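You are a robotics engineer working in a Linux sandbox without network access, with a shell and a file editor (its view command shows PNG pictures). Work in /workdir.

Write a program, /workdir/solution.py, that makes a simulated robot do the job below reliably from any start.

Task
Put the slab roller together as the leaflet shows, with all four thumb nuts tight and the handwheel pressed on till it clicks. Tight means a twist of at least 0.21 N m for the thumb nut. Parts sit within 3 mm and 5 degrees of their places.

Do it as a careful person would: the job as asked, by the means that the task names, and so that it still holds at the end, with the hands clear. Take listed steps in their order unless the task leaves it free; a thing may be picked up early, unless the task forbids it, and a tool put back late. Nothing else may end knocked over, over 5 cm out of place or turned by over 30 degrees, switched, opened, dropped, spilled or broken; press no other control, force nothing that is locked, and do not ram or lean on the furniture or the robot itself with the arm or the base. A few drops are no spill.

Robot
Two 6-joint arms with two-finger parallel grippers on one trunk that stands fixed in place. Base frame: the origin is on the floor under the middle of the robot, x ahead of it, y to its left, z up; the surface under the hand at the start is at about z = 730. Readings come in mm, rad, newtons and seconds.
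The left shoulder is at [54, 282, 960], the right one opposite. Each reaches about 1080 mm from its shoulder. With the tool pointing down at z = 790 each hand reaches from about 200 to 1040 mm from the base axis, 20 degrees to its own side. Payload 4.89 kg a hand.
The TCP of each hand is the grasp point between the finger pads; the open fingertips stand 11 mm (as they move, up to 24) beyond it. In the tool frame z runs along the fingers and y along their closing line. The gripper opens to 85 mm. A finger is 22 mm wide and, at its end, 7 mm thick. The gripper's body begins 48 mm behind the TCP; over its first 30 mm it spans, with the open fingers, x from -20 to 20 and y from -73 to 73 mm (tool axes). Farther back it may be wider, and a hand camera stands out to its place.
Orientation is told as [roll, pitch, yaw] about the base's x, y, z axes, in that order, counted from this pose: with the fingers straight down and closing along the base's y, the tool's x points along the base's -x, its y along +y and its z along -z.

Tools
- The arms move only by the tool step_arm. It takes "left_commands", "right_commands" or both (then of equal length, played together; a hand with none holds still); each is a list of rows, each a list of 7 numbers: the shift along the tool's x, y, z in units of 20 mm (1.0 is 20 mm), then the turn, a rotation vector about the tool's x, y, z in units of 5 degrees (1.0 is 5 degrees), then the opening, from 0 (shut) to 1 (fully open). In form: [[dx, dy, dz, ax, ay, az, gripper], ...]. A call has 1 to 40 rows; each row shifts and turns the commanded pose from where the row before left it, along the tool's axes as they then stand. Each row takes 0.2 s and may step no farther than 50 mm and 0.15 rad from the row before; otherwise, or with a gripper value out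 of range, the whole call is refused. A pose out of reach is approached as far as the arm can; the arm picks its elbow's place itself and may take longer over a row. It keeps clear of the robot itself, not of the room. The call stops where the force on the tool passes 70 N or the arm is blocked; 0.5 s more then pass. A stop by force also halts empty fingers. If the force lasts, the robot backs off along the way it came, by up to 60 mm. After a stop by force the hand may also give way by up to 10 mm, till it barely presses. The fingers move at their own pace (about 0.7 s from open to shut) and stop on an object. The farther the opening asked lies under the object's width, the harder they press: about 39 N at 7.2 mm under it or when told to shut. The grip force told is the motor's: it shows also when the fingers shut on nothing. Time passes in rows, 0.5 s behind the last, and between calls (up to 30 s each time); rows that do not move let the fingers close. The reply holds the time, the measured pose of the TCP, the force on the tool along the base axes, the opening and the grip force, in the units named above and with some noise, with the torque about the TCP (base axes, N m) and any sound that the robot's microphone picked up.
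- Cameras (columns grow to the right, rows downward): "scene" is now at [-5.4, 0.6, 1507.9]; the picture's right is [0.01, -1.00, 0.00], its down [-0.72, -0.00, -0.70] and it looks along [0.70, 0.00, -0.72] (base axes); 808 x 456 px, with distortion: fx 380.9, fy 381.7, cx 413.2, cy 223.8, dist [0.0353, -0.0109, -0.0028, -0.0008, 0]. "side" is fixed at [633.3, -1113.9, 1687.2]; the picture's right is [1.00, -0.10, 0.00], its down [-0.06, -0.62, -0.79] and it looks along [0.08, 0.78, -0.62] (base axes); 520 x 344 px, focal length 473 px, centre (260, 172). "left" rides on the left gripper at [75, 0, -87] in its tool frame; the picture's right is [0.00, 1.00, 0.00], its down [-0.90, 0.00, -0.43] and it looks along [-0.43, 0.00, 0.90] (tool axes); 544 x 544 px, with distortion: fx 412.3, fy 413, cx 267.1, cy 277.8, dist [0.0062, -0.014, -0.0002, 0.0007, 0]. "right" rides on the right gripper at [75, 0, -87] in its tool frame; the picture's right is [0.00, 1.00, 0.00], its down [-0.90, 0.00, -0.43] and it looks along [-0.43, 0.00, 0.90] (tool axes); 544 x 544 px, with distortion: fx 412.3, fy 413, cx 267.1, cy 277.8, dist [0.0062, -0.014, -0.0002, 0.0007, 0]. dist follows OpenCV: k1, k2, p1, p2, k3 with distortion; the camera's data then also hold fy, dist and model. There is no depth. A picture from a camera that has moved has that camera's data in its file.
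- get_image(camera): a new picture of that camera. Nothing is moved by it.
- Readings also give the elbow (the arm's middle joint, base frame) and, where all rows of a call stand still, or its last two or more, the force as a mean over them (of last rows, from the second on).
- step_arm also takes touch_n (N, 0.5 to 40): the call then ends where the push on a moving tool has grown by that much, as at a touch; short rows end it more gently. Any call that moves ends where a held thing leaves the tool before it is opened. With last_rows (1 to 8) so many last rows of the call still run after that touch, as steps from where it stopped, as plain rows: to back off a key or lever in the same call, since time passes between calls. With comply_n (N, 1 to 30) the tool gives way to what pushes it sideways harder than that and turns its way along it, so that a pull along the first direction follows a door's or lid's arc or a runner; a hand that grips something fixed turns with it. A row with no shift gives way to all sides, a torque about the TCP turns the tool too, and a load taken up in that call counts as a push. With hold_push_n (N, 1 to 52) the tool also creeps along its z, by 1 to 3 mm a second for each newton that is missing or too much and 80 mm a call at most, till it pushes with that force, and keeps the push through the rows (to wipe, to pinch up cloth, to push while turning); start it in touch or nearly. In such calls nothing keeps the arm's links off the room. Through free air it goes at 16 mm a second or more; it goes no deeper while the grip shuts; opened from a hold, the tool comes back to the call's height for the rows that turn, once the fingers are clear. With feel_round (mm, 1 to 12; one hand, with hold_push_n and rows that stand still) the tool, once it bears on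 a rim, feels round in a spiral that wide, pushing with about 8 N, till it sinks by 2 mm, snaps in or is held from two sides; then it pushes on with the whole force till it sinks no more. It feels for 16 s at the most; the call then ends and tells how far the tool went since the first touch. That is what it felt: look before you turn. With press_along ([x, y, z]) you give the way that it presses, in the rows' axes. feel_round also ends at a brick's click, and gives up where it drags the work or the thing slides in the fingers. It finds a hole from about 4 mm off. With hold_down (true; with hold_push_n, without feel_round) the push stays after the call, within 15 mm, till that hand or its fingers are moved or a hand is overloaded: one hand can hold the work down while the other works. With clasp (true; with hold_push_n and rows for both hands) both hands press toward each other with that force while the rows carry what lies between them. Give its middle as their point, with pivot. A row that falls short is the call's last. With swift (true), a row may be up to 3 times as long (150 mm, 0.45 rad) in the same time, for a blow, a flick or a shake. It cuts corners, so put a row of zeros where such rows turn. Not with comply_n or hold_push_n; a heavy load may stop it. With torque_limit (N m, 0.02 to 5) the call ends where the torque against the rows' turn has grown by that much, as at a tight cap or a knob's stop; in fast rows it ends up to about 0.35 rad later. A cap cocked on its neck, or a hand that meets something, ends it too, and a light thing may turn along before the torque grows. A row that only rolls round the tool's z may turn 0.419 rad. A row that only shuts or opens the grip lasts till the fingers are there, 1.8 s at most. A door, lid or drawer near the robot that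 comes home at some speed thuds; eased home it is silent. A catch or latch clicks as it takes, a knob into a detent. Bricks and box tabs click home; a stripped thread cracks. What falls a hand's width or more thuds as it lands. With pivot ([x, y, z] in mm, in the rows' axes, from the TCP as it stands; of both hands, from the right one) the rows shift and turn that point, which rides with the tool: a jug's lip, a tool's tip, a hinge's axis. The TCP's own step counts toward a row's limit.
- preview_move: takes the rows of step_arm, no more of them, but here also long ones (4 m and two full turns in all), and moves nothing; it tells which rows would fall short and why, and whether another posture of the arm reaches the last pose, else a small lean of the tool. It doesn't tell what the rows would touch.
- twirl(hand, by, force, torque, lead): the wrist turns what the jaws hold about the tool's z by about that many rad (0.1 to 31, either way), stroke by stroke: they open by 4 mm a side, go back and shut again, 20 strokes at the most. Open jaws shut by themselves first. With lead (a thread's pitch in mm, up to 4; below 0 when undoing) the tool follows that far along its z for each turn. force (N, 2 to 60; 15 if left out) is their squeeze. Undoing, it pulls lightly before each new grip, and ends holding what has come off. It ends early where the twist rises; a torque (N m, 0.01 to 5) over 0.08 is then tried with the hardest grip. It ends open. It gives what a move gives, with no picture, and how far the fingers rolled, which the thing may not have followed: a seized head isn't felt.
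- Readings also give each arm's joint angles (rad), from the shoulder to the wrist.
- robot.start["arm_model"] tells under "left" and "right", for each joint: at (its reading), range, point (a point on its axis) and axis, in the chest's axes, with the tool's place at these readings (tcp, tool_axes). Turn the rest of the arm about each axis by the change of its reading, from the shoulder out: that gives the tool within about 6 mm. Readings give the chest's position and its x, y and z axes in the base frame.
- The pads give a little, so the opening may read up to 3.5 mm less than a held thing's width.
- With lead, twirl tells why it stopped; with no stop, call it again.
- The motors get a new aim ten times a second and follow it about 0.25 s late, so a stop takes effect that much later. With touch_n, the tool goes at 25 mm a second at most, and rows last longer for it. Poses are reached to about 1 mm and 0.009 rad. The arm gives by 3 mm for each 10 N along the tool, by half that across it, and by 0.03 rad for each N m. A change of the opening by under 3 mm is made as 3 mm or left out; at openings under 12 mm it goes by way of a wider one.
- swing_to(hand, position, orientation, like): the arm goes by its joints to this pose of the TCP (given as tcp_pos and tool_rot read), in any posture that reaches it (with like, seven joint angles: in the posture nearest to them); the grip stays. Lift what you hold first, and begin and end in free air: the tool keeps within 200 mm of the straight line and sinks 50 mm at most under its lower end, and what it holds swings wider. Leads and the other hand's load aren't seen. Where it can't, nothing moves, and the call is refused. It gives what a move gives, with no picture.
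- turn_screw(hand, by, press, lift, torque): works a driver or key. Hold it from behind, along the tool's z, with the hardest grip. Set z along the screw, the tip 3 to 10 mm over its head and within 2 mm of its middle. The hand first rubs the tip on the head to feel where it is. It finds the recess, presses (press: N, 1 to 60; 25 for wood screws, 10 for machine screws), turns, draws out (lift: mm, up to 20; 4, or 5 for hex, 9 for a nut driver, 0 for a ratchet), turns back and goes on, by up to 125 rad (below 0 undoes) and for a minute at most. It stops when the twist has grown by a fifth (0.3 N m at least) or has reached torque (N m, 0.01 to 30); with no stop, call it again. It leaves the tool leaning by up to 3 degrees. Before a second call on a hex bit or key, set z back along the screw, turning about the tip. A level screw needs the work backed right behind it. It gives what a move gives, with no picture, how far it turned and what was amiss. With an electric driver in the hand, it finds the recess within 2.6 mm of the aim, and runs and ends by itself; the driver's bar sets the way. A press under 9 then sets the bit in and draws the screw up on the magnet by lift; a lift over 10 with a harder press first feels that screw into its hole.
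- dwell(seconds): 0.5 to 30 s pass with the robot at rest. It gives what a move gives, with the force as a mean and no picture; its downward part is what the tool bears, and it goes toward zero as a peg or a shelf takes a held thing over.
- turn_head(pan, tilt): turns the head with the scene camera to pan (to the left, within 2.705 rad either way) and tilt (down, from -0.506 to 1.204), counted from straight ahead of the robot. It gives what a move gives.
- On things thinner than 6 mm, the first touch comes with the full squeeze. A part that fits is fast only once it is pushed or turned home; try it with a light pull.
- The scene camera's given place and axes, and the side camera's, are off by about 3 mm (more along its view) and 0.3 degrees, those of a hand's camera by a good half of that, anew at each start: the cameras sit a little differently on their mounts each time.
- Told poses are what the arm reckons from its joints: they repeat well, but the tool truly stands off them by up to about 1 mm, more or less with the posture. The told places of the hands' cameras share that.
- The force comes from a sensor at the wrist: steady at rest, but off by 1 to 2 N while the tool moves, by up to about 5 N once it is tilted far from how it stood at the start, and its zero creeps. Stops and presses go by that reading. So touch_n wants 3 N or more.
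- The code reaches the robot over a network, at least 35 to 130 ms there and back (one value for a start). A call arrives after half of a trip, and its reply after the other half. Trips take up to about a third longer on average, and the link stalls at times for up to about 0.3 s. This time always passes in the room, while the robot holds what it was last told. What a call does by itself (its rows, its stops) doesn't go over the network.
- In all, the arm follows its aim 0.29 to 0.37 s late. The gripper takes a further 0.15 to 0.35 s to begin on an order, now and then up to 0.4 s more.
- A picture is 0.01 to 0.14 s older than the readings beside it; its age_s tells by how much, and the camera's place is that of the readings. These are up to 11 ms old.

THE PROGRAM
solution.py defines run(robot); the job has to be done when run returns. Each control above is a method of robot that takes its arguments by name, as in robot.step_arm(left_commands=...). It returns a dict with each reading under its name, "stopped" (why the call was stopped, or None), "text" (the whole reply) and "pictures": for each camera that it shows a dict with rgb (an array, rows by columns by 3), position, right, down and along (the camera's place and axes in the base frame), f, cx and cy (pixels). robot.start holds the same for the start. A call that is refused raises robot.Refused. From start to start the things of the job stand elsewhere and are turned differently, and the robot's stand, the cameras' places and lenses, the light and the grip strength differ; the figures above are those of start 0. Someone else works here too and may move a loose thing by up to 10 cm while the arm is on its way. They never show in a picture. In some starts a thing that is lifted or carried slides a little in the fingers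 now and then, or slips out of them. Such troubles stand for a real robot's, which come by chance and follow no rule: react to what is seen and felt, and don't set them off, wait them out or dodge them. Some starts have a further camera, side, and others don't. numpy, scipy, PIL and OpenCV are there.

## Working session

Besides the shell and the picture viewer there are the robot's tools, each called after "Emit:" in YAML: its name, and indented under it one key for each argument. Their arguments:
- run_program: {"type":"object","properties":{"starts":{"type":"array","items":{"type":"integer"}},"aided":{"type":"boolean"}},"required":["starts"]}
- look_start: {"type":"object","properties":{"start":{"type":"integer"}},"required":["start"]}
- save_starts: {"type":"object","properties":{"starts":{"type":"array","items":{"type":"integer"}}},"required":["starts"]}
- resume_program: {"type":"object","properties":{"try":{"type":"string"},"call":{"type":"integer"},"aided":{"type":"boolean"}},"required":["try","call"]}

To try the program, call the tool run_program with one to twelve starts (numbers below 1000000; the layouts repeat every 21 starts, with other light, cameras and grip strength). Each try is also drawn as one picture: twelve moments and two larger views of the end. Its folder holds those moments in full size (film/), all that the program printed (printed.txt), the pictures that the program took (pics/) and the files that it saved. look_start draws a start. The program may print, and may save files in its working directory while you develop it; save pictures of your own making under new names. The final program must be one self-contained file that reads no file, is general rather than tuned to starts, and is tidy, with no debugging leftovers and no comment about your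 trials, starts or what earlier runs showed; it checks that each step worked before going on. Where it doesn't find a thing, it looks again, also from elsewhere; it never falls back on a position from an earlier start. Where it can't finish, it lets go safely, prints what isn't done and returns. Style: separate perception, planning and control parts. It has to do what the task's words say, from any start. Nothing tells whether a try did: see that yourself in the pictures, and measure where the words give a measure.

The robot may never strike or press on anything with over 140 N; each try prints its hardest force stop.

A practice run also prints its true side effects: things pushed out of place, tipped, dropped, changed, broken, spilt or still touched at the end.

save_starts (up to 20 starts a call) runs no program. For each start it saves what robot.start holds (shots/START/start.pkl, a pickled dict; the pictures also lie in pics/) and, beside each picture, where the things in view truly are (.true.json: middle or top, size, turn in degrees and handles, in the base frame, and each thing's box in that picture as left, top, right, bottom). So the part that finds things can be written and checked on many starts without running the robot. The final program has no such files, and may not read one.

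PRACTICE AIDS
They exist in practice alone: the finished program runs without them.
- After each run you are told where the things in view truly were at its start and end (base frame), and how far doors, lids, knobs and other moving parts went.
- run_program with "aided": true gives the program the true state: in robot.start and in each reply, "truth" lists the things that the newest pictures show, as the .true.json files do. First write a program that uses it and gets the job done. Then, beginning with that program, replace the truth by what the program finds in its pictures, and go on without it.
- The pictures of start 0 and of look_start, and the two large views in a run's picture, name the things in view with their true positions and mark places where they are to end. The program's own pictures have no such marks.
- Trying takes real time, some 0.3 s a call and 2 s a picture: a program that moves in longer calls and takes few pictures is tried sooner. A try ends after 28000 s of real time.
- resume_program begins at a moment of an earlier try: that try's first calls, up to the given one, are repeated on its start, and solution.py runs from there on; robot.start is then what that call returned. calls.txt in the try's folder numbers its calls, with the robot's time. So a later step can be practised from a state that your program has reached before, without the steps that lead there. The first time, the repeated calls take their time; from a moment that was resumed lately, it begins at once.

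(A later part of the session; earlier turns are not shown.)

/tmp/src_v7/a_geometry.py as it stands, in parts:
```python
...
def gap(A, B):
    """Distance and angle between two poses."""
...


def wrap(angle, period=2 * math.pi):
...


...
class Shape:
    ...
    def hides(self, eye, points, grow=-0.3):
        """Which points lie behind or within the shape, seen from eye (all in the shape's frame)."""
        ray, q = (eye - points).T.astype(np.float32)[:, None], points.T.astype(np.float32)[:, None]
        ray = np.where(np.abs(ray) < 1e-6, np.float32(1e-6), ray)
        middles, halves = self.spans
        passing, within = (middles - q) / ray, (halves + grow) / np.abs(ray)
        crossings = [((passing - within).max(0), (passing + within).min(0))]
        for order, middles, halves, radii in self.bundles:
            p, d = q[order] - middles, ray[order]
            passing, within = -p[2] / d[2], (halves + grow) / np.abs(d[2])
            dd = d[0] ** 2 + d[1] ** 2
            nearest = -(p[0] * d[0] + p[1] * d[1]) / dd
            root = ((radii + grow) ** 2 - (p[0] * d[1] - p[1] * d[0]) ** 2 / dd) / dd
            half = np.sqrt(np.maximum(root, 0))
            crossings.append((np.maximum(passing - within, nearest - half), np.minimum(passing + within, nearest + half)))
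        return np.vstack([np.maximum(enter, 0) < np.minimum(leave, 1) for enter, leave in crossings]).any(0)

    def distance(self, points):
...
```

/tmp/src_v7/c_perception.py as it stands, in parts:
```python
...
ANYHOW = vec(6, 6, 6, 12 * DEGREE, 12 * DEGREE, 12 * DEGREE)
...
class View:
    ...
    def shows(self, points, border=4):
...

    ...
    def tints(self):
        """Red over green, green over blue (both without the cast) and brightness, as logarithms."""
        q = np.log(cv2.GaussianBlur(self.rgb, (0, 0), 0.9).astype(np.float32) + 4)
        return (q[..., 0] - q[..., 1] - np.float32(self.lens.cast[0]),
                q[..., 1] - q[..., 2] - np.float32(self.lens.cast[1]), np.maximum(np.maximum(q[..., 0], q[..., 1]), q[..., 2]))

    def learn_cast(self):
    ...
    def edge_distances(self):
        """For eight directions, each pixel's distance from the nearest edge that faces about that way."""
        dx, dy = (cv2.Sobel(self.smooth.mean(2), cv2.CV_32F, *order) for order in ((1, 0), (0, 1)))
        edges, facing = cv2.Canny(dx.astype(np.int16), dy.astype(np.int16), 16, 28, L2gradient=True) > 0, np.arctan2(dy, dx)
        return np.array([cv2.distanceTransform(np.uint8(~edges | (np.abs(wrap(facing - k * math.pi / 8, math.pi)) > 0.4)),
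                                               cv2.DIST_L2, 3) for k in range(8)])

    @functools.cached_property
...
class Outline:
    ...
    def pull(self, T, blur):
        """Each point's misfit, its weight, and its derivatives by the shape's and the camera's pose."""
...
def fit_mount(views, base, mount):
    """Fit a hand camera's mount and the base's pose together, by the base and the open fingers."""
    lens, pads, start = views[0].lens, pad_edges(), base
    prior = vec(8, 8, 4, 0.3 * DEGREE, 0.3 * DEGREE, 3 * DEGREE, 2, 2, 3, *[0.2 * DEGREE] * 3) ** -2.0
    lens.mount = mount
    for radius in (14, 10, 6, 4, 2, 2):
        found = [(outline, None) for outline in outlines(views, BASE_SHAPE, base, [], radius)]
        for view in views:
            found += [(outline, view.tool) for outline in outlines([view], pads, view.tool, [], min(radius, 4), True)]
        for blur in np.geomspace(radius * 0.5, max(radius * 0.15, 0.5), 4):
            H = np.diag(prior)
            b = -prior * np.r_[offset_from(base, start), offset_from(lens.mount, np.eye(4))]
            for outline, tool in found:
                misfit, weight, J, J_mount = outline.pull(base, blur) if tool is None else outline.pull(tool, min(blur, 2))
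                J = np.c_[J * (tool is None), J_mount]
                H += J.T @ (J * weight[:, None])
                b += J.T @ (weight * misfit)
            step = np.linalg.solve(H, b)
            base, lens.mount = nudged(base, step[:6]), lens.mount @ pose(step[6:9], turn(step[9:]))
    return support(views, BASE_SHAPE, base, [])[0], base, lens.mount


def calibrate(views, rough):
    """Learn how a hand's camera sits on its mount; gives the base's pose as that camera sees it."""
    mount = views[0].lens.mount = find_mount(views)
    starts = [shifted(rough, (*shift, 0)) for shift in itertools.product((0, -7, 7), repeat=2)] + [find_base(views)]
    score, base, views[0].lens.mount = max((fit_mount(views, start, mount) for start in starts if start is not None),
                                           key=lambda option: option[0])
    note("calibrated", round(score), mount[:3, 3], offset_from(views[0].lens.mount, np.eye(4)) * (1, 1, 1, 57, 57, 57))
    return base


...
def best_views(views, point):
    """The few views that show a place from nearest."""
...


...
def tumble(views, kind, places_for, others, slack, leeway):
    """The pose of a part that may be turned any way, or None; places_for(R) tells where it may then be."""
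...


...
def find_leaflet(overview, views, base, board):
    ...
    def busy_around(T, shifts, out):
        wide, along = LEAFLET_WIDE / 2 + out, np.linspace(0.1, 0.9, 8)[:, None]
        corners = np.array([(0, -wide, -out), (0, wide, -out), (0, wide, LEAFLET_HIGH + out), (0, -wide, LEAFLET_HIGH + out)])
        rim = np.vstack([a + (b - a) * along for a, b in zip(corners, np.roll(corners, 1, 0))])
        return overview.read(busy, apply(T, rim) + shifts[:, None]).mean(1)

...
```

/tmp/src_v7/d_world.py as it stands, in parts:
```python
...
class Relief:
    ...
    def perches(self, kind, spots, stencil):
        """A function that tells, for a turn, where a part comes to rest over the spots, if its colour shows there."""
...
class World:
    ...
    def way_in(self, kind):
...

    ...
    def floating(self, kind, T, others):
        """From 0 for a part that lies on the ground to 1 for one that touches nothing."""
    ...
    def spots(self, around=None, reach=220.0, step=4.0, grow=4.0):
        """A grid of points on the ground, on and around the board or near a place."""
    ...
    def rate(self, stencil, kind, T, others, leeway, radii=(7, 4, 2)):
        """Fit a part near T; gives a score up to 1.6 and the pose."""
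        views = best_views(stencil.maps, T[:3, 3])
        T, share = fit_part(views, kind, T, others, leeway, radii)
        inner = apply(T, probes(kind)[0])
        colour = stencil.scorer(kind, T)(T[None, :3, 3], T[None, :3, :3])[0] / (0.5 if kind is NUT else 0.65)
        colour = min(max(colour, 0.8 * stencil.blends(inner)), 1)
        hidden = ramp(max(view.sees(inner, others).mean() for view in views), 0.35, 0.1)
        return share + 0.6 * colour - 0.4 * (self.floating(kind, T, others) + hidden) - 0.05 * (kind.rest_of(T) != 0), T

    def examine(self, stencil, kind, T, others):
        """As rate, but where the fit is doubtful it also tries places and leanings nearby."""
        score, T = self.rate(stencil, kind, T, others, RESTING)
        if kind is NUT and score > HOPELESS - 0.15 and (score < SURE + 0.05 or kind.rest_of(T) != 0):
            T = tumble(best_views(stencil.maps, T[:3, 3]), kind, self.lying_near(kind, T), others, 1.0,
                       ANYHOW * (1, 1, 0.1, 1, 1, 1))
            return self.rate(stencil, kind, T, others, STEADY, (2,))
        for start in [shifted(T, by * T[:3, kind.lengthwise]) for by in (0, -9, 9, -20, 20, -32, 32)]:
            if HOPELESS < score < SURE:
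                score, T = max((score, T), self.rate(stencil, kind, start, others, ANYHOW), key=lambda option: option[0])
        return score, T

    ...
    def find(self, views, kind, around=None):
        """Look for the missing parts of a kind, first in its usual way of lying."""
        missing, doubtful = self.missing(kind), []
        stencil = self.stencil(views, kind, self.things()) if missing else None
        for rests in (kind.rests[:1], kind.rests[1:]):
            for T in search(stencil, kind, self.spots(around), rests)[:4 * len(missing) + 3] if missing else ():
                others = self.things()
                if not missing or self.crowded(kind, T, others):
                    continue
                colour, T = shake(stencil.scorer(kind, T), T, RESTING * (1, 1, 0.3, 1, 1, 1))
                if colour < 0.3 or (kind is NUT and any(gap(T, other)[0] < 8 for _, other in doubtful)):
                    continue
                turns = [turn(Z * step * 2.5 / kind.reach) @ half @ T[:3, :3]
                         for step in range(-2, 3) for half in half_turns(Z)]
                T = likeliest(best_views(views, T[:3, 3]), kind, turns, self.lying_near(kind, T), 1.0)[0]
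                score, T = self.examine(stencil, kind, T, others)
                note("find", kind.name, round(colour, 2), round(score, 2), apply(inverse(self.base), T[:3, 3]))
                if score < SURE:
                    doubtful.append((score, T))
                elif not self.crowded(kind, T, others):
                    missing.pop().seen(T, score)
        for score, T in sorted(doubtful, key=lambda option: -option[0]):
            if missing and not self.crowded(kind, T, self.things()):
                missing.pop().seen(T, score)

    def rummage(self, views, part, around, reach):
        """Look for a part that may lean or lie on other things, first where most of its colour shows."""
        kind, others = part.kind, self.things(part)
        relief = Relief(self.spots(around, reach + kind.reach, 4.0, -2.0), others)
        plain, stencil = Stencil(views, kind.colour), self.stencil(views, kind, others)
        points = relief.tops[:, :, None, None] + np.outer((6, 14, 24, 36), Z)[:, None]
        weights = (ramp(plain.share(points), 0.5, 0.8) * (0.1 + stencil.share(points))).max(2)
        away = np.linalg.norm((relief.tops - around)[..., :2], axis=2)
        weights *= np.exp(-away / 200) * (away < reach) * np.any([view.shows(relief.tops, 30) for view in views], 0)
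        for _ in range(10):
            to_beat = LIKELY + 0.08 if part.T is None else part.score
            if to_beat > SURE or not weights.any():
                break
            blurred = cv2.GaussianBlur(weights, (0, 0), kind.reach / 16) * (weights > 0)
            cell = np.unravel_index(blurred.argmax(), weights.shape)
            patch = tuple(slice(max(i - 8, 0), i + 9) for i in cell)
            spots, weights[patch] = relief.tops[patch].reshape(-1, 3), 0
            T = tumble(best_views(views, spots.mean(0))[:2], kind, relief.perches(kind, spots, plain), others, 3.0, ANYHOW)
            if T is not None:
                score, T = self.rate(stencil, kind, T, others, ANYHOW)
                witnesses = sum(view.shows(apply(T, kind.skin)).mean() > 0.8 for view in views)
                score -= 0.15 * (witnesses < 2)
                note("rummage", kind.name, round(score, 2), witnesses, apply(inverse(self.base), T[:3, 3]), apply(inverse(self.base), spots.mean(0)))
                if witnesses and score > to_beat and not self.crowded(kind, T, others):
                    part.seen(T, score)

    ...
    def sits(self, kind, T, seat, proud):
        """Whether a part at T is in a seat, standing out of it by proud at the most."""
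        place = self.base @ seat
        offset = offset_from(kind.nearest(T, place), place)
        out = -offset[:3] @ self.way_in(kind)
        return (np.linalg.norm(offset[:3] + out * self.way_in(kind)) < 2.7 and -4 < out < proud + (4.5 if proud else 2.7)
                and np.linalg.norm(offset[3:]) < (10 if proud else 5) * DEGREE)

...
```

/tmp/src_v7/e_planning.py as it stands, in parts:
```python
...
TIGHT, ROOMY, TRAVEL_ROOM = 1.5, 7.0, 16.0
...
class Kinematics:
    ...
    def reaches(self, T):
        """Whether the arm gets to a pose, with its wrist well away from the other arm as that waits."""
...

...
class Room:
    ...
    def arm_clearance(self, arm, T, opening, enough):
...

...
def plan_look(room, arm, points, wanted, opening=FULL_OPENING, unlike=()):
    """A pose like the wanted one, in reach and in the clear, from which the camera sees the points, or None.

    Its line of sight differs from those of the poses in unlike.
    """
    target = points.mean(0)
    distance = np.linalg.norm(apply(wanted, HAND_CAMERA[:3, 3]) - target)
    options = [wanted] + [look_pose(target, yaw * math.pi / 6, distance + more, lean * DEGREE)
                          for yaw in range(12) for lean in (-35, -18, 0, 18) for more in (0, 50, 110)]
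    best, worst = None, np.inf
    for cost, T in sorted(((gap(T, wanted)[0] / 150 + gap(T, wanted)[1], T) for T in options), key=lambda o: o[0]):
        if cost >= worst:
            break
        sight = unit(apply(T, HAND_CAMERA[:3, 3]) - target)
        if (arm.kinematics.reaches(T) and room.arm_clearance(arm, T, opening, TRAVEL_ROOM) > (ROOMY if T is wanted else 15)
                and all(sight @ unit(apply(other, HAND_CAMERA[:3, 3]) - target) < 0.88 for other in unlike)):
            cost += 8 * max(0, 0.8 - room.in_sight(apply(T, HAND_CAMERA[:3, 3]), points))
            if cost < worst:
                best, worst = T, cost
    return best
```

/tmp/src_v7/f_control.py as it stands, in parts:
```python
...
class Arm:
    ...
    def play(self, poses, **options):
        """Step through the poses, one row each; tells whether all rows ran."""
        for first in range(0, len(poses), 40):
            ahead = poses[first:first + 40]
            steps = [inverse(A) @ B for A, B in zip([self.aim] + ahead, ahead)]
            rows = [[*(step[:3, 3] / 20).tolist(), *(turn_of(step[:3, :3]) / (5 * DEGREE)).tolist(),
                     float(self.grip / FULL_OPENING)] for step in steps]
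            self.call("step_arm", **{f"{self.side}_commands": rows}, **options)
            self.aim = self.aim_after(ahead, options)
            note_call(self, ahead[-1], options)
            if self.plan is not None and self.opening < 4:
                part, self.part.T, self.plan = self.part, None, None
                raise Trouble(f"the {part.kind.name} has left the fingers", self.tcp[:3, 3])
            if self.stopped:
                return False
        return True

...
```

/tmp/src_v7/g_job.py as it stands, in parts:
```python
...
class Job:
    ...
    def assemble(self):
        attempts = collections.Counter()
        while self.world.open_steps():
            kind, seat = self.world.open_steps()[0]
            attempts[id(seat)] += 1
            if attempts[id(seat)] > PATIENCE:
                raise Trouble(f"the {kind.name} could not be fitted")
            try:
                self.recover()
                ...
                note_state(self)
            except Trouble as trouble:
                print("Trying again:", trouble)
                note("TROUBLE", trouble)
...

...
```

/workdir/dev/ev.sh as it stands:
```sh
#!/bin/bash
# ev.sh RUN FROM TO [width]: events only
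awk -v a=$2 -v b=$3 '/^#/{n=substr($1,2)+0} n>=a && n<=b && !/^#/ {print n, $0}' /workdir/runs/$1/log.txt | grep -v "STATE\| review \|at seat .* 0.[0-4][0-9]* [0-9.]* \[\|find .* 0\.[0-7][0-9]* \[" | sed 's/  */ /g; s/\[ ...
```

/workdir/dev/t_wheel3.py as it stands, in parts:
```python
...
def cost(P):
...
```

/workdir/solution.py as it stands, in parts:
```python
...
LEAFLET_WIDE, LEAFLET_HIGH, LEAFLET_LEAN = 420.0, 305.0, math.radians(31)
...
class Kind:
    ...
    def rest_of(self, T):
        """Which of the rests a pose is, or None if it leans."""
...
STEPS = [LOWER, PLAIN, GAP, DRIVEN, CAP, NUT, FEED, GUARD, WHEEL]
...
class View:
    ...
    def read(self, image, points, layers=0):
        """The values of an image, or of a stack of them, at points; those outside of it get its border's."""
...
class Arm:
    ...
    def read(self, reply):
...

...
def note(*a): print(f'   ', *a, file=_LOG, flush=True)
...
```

```bash
cd /workdir; for s in 52 57 49 50 51 55; do echo $s $(grep -c "torque asked" runs/021_start$s/log.txt) $(grep -c "snap" runs/021_start$s/log.txt); done; for r in runs/021_*; do awk -v r=$r '/^PLAN/{n++; k=$2" "$3} /left the tool/{print r, "lift",n,k,$1,$2,$3,$4,$5,$6} END{}' $r/log.txt; done; dev/ev.sh 021_start52 0 2000 170 | grep -B8 -A16 "TROUBLE the nut is not"; dev/ev.sh 021_start50 0 2000 170 | grep -B5 -A16 "TROUBLE"
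```

```text
52 4 1
57 4 1
49 4 1
50 4 1
51 4 1
55 4 1
runs/021_start50 lift 18 guard bar #379 1359.8 r [ 749.2 -405.3
runs/021_start51 lift 5 gap block #106 255.0 l [720.6 262.8 971.3]
runs/021_start52 lift 4 gap block #89 238.9 r [469.1 -86.2 965.4]
223 base 0.85 [-0.16 -0.31 0.5 -0. -0. -0.02]
225 left 8.2 aside [-0.1 -0.06 8.18]
228 base 0.84 [0.12 -0.17 0.49 -0. -0. 0.04]
228 at seat nut 8.0 0.96 0.9 [-0.45 0.17 8.54 0.04 0.42 0. ]
243 base 0.85 [0.04 0.36 0.44 -0. -0. -0.02]
243 at seat nut 0.0 0.94 0.88 [-0.2 0.23 0.68 0.14 0.21 -0. ]
243 PLAN nut seat left c3.3 g1.0 w27.5 take 1.1 l23 o14 put 0.0 l0 s0 from [821. -11. 740.]
247 close look nut 0.27 [0.72 -0.14 -0.03 -0.01 0.05 -0.02]
247 TROUBLE the nut is not where it was
252 base 0.81 [-0.02 0.31 0.08 0. -0. -0.09]
252 find nut 0.53 1.21 [165.1 92.33 -14.64]
252 find nut 0.5 1.03 [34.83 67.27 13.71]
252 find nut 0.55 1.42 [28.41 -53.4 13.9 ]
252 PLAN nut REST right c18.4 g1.8 w27.5 take 1.9 l31 o14 put 13.6 l60 s5 from [844. -398. 738.]
255 close look nut 1.49 [1.3 -1.16 0.84 -0.23 -0.59 0. ]
257 close look nut 1.48 [0.35 0.25 -0.44 -0.26 -0.59 0. ]
268 PLAN nut REST right c5.7 g0.5 w27.5 take 1.0 l30 o14 put 3.7 l40 s2.5 from [560. -494. 756.]
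271 close look nut 1.51 [0.47 -0.92 0.14 0.02 0.04 -0.08]
273 close look nut 1.36 [1.06 -1.33 -0.58 0.01 0.01 -0.16]
283 PLAN nut seat right c0.6 g0.0 w27.5 take 0.1 l0 o14 put 0.0 l0 s0 from [487. -495. 750.]
286 close look nut 1.56 [0.62 0.04 0.33 0.02 0.03 -0. ]
294 in hand nut 0.84 [0.08 0.01 -0.21 -0.03 -0.27 -0. ]
294 base 0.8 [0.36 -0.11 0.09 0. -0. 0.07]
299 left 8.0 aside [-0.32 -0.07 8.02]
302 base 0.85 [-0.2 0. 0.25 0. -0. 0.01]
42 base 0.91 [-0.22 0.21 -0.03 -0. 0. -0.02]
42 at seat lower 0.0 0.83 0.86 [0.51 -0.76 -2. 0.14 -0.89 0.21]
42 PLAN lower REST right c17.5 g0.0 w22.0 take 2.4 l45 o14 put 14.5 l45 s0 from [570. -19. 758.]
45 close look lower 1.21 [0.73 -2.87 -0.87 64.14 -166.76 -0.71]
47 close look lower 1.36 [0.64 -2.81 -0.83 64.14 -166.72 -0.79]
47 TROUBLE the lower cannot be taken that way
47 PLAN lower seat right c3.1 g0.0 w22.0 take 0.0 l0 o14 put 2.4 l0 s27 from [571. -22. 757.]
49 close look lower 1.42 [-0.22 0.03 0.28 0.24 0.07 0.19]
57 in hand lower 0.76 [-0.15 0.06 4.31 -0.07 -0.63 0.12]
57 in hand again 0.75 [-0.17 0.09 4.34 -0.17 -0.66 0.13]
57 base 0.71 [0.08 -0.15 -0.17 -0. -0. 0.06]
59 left 26.9 aside [1.07 0.21 26.85]
62 base 0.85 [0.03 0.33 0.01 0. -0. -0.07]
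62 at seat lower 0.0 0.72 0.84 [1.16 -0.29 -2.08 -0.09 -0.56 1.25]
62 PLAN plain roller seat right c0.7 g0.0 w45.0 take 0.1 l0 o14 put 0.1 l0 s0 from [609. -397. 764.]
65 close look plain roller 1.56 [0.06 -0.4 0.26 -0.1 0. -0.06]
73 in hand plain roller 0.95 [0.96 -0.06 0.17 -0. 0.07 0.02]
73 base 0.82 [0.43 -0.06 0.01 0. -0. 0.01]
75 left -0.7 aside [0.01 0.11 -0.7 ]
78 base 0.75 [-0.21 -0.04 -0.05 0. -0. -0.04]
78 at seat plain roller 0.0 0.88 0.6 [0.55 0.4 -0.74 0.01 -0.2 -0.01]
78 PLAN gap block seat right c1.0 g0.0 w22.0 take 0.1 l0 o14 put 0.1 l0 s0 from [648. 76. 767.]
--
366 left 20.3 aside [-0.41 0.02 20.3 ]
369 base 0.77 [0.09 -0.37 0.23 -0. -0. 0.04]
369 at seat feed roller 0.0 0.85 0.8 [-0.39 0.66 1.72 0.6 -0. 0.24]
369 PLAN guard bar seat right c2.0 g0.5 w24.0 take 0.5 l2 o14 put 0.0 l0 s0 from [750. -404. 748.]
373 close look guard bar 1.59 [0.11 -0.35 -0.78 0.35 0.05 -0. ]
379 TROUBLE the guard bar has left the fingers
384 base 0.81 [0.14 -0.4 0.03 0. -0. -0.18]
384 find guard bar 0.94 1.45 [-12.13 -267.27 -9.09]
384 rummage handwheel 0.79 2 [76.16 -359.37 56.78] [107.65 -364.18 -5.7 ]
384 rummage handwheel 0.79 2 [76.16 -359.37 56.78] [59.66 -368.3 -6.8 ]
384 PLAN guard bar seat right c1.7 g0.5 w24.0 take 0.5 l1 o14 put 0.0 l0 s0 from [745. -405. 747.]
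387 close look guard bar 1.6 [-0.14 -0.27 -0.04 0.4 0.02 0.03]
395 in hand guard bar 0.96 [-0.2 -0. 3.21 -0. 0.52 -0. ]
395 in hand again 0.96 [-0.2 -0. 3.33 -0.01 0.59 -0. ]
395 base 0.79 [-0.45 0.59 -0.05 -0. 0. 0.17]
397 left -0.9 aside [0.05 -0.1 -0.93]
400 base 0.72 [-0.04 0.43 0.03 -0. 0. -0.04]
400 at seat guard bar 0.0 0.99 0.91 [-0.19 -0.1 -0.9 0.44 0.06 -0.03]
400 PLAN handwheel seat right c1.0 g0.0 w12.0 take 0.1 l0 o14 put 0.1 l0 s0 from [845. -503. 796.]
403 close look handwheel 1.41 [-0.32 0.19 0.7 -0.19 0. 0.02]
411 in hand handwheel 0.97 [0.6 -0.21 -0.46 0.27 -0. 0.05]
411 base 0.93 [0.21 -0.26 0.11 -0. 0. -0.13]
```

View /workdir/runs/021_start50/film.png

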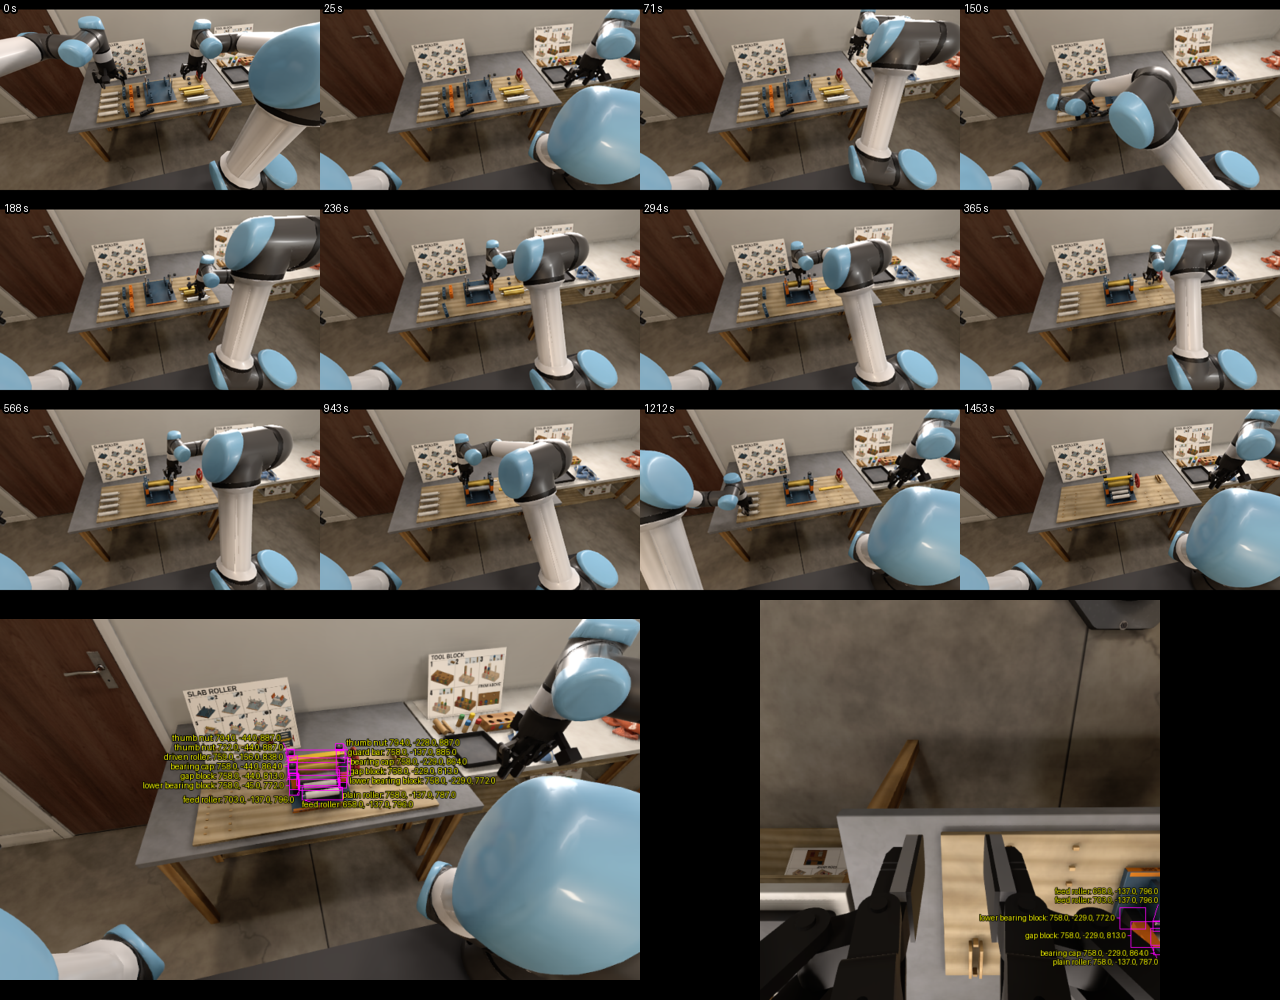

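```bash
cd /workdir && cat runs/01[3-7]_*/printed.txt runs/021_*/printed.txt | grep "Trying" | cut -c1-90 | sort | uniq -c | sort -rn; cat dev/x_drop.py; ls runs | cut -c1-3 | uniq | tr '\n' ' '; grep -n "find\|PLAN" runs/021_start50/log.txt | grep "lower" | cut -c1-150
```

```text
     42 Trying again: no hand can take the bearing cap
     35 Trying again: no hand can take the thumb nut
     19 Trying again: the bearing cap has left the fingers
     17 Trying again: the gap block has left the fingers
     14 Trying again: the gap block is not where it was
     12 Trying again: the fingers missed the thumb nut
      9 Trying again: the lower bearing block has left the fingers
      7 Trying again: the handwheel does not click
      6 Trying again: the lower bearing block cannot be taken that way
      6 Trying again: the handwheel is not in its seat
      3 Trying again: the thumb nut cannot be taken that way
      3 Trying again: the lower bearing block is not where it was
      3 Trying again: the fingers missed the bearing cap
      2 Trying again: the plain roller has left the fingers
      2 Trying again: the fingers met something
      2 Trying again: the driven roller has left the fingers
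      1 Trying again: the thumb nut is not where it was
      1 Trying again: the plain roller is not where it was
      1 Trying again: the lower bearing block is not in its seat
      1 Trying again: the guard bar has left the fingers
      1 Trying again: the gap block does not go in
      1 Trying again: the fingers missed the lower bearing block
      1 Trying again: the bearing cap is not where it was
      1 Trying again: the bearing cap cannot be taken that way
      1 Trying again: a move was stopped (stopped in row 5 (right hand): the force on the tool cha
      1 Trying again: a move was stopped (stopped in row 4 (right hand): the held thing left the t
      1 Trying again: a move was stopped (stopped in row 4 (right hand): the force on the tool cha
      1 Trying again: a move was stopped (stopped in row 3 (right hand): the held thing left the t
      1 Trying again: a move was stopped (stopped in row 2 (right hand): the force on the tool cha
# dev only: let parts fall on the way, to practise the recovery
import random as _random
DROP_KINDS, LAST_KIND, MOST_DROPS = {LOWER: 0.45, GAP: 0.3, CAP: 0.85}, CAP, 4
_RNG = [None]; _DROPPED = []
_follow = Job.follow_route
def _rng(job):
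    if _RNG[0] is None: _RNG[0] = _random.Random(int(abs(job.world.site[0, 3] * 7 + job.world.site[1, 3]) * 1000) + _N[0])
    return _RNG[0]
def follow_route(self, arm, goal):
    part = arm.part
    if part is not None and part.kind in DROP_KINDS and part not in _DROPPED and len(_DROPPED) < MOST_DROPS and gap(arm.aim, goal)[0] > 60:
        rng = _rng(self)
        if rng.random() < DROP_KINDS[part.kind]:
            _DROPPED.append(part)
            poses = [T for leg in plan_route(Room(self.world, part), arm, arm.aim, goal, arm.opening, (part.kind.shape, arm.held)) for T in leg.poses]
            k = max(rng.randrange(1, len(poses)), rng.randrange(1, len(poses))); ahead = poses[:k + 2]
            steps = [inverse(A) @ B for A, B in zip([arm.aim] + ahead, ahead)]
            rows = [[*(s[:3, 3] / 20).tolist(), *(turn_of(s[:3, :3]) / (5 * DEGREE)).tolist(), 0.0 if i < k - 1 else (arm.opening + 9) / 85] for i, s in enumerate(steps)][:40]
            arm.call("step_arm", **{f"{arm.side}_commands": rows}); arm.aim = arm.tcp
            note("DROP", part.kind.name, k, len(poses), arm.tcp[:3, 3] - self.world.base[:3, 3]); print("DROP", part.kind.name, (arm.tcp[:3, 3] - self.world.base[:3, 3]).round())
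            arm.grip = 0.0; arm.play([arm.aim]); arm.play([arm.aim])
    return _follow(self, arm, goal)
Job.follow_route = follow_route
_open = World.open_steps
World.open_steps = lambda w: [(k, s) for k, s in _open(w) if STEPS.index(k) <= STEPS.index(LAST_KIND)]
def _tighten(self, nut): nut.fast = True
Job.tighten = _tighten
002 003 004 005 006 007 008 009 010 011 012 013 014 015 016 017 021 32:    find lower bearing block 0.79 1.57 [ 24.72 160.25   1.28]
33:    find lower bearing block 0.61 1.46 [-187.25  115.21    1.99]
72:PLAN lower bearing block seat right c5.8 g1.0 w22.0 take 0.6 l0 o14 put 3.3 l0 s17 from [783.  23. 757.] real 151 cpu 49
98:PLAN lower bearing block REST right c17.5 g0.0 w22.0 take 2.4 l45 o14 put 14.5 l45 s0 from [570. -19. 758.] real 235 cpu 73
107:PLAN lower bearing block seat right c3.1 g0.0 w22.0 take 0.0 l0 o14 put 2.4 l0 s27 from [571. -22. 757.] real 263 cpu 76
```

```bash
cd /workdir && cat build.py; cat runs/01[47]_*/log.txt runs/021_*/log.txt | grep -o "heard.*" | sed 's/[0-9.]\+/N/g' | sort | uniq -c | sort -rn | head; cp solution.py /tmp/dev_solution.py; python build.py final; awk 'length>120{print FILENAME":"FNR": "length}' solution.py; python -m pyflakes solution.py 2>&1 | head; python -m pycodestyle --max-line-length=120 solution.py 2>&1 | head; python - <<'EOF'
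import ast,re,collections
s=open('solution.py').read(); t=ast.parse(s)
names=collections.Counter(re.findall(r'[A-Za-z_]\w*',s))
defs=set()
for n in ast.walk(t):
    if isinstance(n,(ast.FunctionDef,ast.ClassDef)): defs.add(n.name)
    if isinstance(n,ast.Name) and isinstance(n.ctx,ast.Store): defs.add(n.id)
    if isinstance(n,ast.Attribute) and isinstance(n.ctx,ast.Store): defs.add(n.attr)
print([d for d in defs if names[d]==1])
for f in ast.walk(t):
    if isinstance(f,ast.FunctionDef):
        st={n.id for n in ast.walk(f) if isinstance(n,ast.Name) and isinstance(n.ctx,ast.Store)}|{a.arg for a in f.args.args}
        ld={n.id for n in ast.walk(f) if isinstance(n,ast.Name) and isinstance(n.ctx,ast.Load)}
        u=st-ld-{'_','self'}
        if u: print(f.name,u)
EOF
head -20 solution.py
```

```text
"""build.py [dev [state.pkl] [extra.py]] | final"""
import sys, glob, re, base64, zlib
src = ''.join(open(f).read() for f in sorted(glob.glob('/workdir/src/[a-y]_*.py')))
if sys.argv[1] == 'final':
    src = ''.join(l for l in src.splitlines(True) if not re.match(r'\s*note(_\w+)?\(', l))
else:
    st = [a for a in sys.argv[2:] if a.endswith('.pkl')]
    src += '\nRESUME = %r\n' % (base64.b64encode(zlib.compress(open(st[0], 'rb').read())).decode() if st else None)
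    src += open('/workdir/dev/wrap.py').read()
    for a in sys.argv[2:]:
        if a.endswith('.py'): src += '\n' + open(a).read()
compile(src, 'solution.py', 'exec'); open('/workdir/solution.py', 'w').write(src); print(len(src.splitlines()), 'lines')
     16 heard: snap
      1 heard: thud
2256 lines
solution.py:194: 122
solution.py:607: 127
solution.py:674: 124
solution.py:675: 122
solution.py:801: 123
solution.py:1031: 126
solution.py:1210: 121
solution.py:1262: 123
solution.py:1303: 121
solution.py:1763: 123
python3.13: No module named pyflakes
python3.13: No module named pycodestyle
[]
calibrate {'score'}
import collections
import functools
import itertools
import math

import cv2
import numpy as np
from scipy.spatial import cKDTree
from scipy.spatial.transform import Rotation

# =====================================================================================
# Geometry.  Lengths are in mm, angles in rad; a pose is a 4 x 4 matrix.
# =====================================================================================

X, Y, Z = np.eye(3)
TOOL_DOWN = np.diag([-1.0, 1.0, -1.0])


def vec(*values):
    return np.array(values, float)
```

```bash
cd /workdir && python - <<'EOF'
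def sub(p, pairs):
    s=open(p).read()
    for a,b in pairs:
        assert s.count(a)==1,(p,a,s.count(a))
        s=s.replace(a,b)
    open(p,'w').write(s)
sub('src/a_geometry.py',[
("import collections\n",'''"""Puts the slab roller together as its leaflet shows.

The parts of this file, each of which builds on those before it:
  geometry    poses, and shapes made of boxes and rods
  the kit     measures, colours, seats and grips of the parts, and the shape of the hand
  perception  finds things in pictures and keeps a model of the world
  planning    chooses the hand, the grip and the way; it moves nothing
  control     drives the arms through the steps, checks each, and looks again after trouble
"""

import collections
'''),
('''            crossings.append((np.maximum(passing - within, nearest - half), np.minimum(passing + within, nearest + half)))
''','''            crossings.append((np.maximum(passing - within, nearest - half),
                              np.minimum(passing + within, nearest + half)))
'''),
])
sub('src/c_perception.py',[
('''        q = np.log(cv2.GaussianBlur(self.rgb, (0, 0), 0.9).astype(np.float32) + 4)
        return (q[..., 0] - q[..., 1] - np.float32(self.lens.cast[0]),
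                q[..., 1] - q[..., 2] - np.float32(self.lens.cast[1]), np.maximum(np.maximum(q[..., 0], q[..., 1]), q[..., 2]))
''','''        red, green, blue = cv2.split(np.log(cv2.GaussianBlur(self.rgb, (0, 0), 0.9).astype(np.float32) + 4))
        cast = self.lens.cast.astype(np.float32)
        return red - green - cast[0], green - blue - cast[1], np.maximum(np.maximum(red, green), blue)
'''),
('''        edges, facing = cv2.Canny(dx.astype(np.int16), dy.astype(np.int16), 16, 28, L2gradient=True) > 0, np.arctan2(dy, dx)
        return np.array([cv2.distanceTransform(np.uint8(~edges | (np.abs(wrap(facing - k * math.pi / 8, math.pi)) > 0.4)),
                                               cv2.DIST_L2, 3) for k in range(8)])
''','''        edges = cv2.Canny(dx.astype(np.int16), dy.astype(np.int16), 16, 28, L2gradient=True) > 0
        facing = np.arctan2(dy, dx)
        like = [edges & (np.abs(wrap(facing - k * math.pi / 8, math.pi)) <= 0.4) for k in range(8)]
        return np.array([cv2.distanceTransform(np.uint8(~mask), cv2.DIST_L2, 3) for mask in like])
'''),
('''                misfit, weight, J, J_mount = outline.pull(base, blur) if tool is None else outline.pull(tool, min(blur, 2))
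''','''                misfit, weight, J, J_mount = (outline.pull(base, blur) if tool is None
                                              else outline.pull(tool, min(blur, 2)))
'''),
('''    score, base, views[0].lens.mount = max((fit_mount(views, start, mount) for start in starts if start is not None),
                                           key=lambda option: option[0])
    note("calibrated", round(score), mount''','''    _, base, views[0].lens.mount = max((fit_mount(views, start, mount) for start in starts if start is not None),
                                       key=lambda option: option[0])
    note("calibrated", round(_), mount'''),
('''        wide, along = LEAFLET_WIDE / 2 + out, np.linspace(0.1, 0.9, 8)[:, None]
        corners = np.array([(0, -wide, -out), (0, wide, -out), (0, wide, LEAFLET_HIGH + out), (0, -wide, LEAFLET_HIGH + out)])
''','''        wide, high, along = LEAFLET_WIDE / 2 + out, LEAFLET_HIGH + out, np.linspace(0.1, 0.9, 8)[:, None]
        corners = np.array([(0, -wide, -out), (0, wide, -out), (0, wide, high), (0, -wide, high)])
'''),
])
sub('src/d_world.py',[
('''        return share + 0.6 * colour - 0.4 * (self.floating(kind, T, others) + hidden) - 0.05 * (kind.rest_of(T) != 0), T
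''' if False else '''        return share + 0.6 * colour - 0.4 * (self.floating(kind, T, others) + hidden) - 0.05 * (kind.rest_of(T) != 0), T
''','''        odd = 0.4 * (self.floating(kind, T, others) + hidden) + 0.05 * (kind.rest_of(T) != 0)
        return share + 0.6 * colour - odd, T
'''),
('''                score, T = max((score, T), self.rate(stencil, kind, start, others, ANYHOW), key=lambda option: option[0])
''','''                score, T = max((score, T), self.rate(stencil, kind, start, others, ANYHOW), key=first)
'''),
('''            T = tumble(best_views(views, spots.mean(0))[:2], kind, relief.perches(kind, spots, plain), others, 3.0, ANYHOW)
''','''            nearest = best_views(views, spots.mean(0))[:2]
            T = tumble(nearest, kind, relief.perches(kind, spots, plain), others, 3.0, ANYHOW)
'''),
('''        return (np.linalg.norm(offset[:3] + out * self.way_in(kind)) < 2.7 and -4 < out < proud + (4.5 if proud else 2.7)
''','''        aside = np.linalg.norm(offset[:3] + out * self.way_in(kind))
        return (aside < 2.7 and -4 < out < proud + (4.5 if proud else 2.7)
'''),
])
sub('src/e_planning.py',[
('''        if (arm.kinematics.reaches(T) and room.arm_clearance(arm, T, opening, TRAVEL_ROOM) > (ROOMY if T is wanted else 15)
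''','''        needed = ROOMY if T is wanted else TRAVEL_ROOM - 1
        if (arm.kinematics.reaches(T) and room.arm_clearance(arm, T, opening, TRAVEL_ROOM) > needed
'''),
('''    for cost, T in sorted(((gap(T, wanted)[0] / 150 + gap(T, wanted)[1], T) for T in options), key=lambda o: o[0]):
''','''    for cost, T in sorted(((gap(T, wanted)[0] / 150 + gap(T, wanted)[1], T) for T in options), key=first):
'''),
])
import glob
for p in glob.glob('src/*.py'):
    s=open(p).read()
    s=s.replace("key=lambda option: option[0])","key=first)").replace("key=lambda option: -option[0])","key=first, reverse=True)")
    open(p,'w').write(s)
sub('src/a_geometry.py',[("def vec(*values):",'''def first(option):
    """The key by which options are ranked: their score or cost."""
    return option[0]


def vec(*values):''')])
sub('src/f_control.py',[('''        for first in range(0, len(poses), 40):
            ahead = poses[first:first + 40]
''','''        for done in range(0, len(poses), MOST_ROWS):
            ahead = poses[done:done + MOST_ROWS]
'''),('''# =====================================================================================


class Trouble''','''# =====================================================================================

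MOST_ROWS = 40


class Trouble''')])
sub('src/g_job.py',[('''    except Trouble as trouble:
        steps = STEPS''','''    except Exception as trouble:  # whatever went wrong, the hands are to let go safely
        note("STOPPED", __import__("traceback").format_exc())
        steps = STEPS''')])
EOF
grep -n "first" src/*.py | grep -v "key=first\|\"\"\"" | cut -c1-140; python build.py final; awk 'length>120{print FILENAME":"FNR": "length}' solution.py; grep -n -B1 "^ *key=first" solution.py
```

```text
src/a_geometry.py:29:def first(option):
src/b_kit.py:134:    the heights from which it finds its seat by itself.  stand is what holds it on the board at first.
2280 lines
832-    _, base, views[0].lens.mount = max((fit_mount(views, start, mount) for start in starts if start is not None),
833:                                       key=first)
--
1562-                   for cost, T in stance_costs(arm, tools) if arm.kinematics.reaches(shifted(T, Z * 25))),
1563:                  key=first)
```

```bash
cd /workdir && sed -e 's/^DROP_KINDS.*/DROP_KINDS, LAST_KIND, MOST_DROPS = {NUT: 0.3, FEED: 0.25, GUARD: 1.0}, GUARD, 5/' dev/x_drop.py > dev/x_drop2.py && python build.py dev dev/x_drop2.py && cp -r src /tmp/src_v8
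```

```text
2394 lines
```

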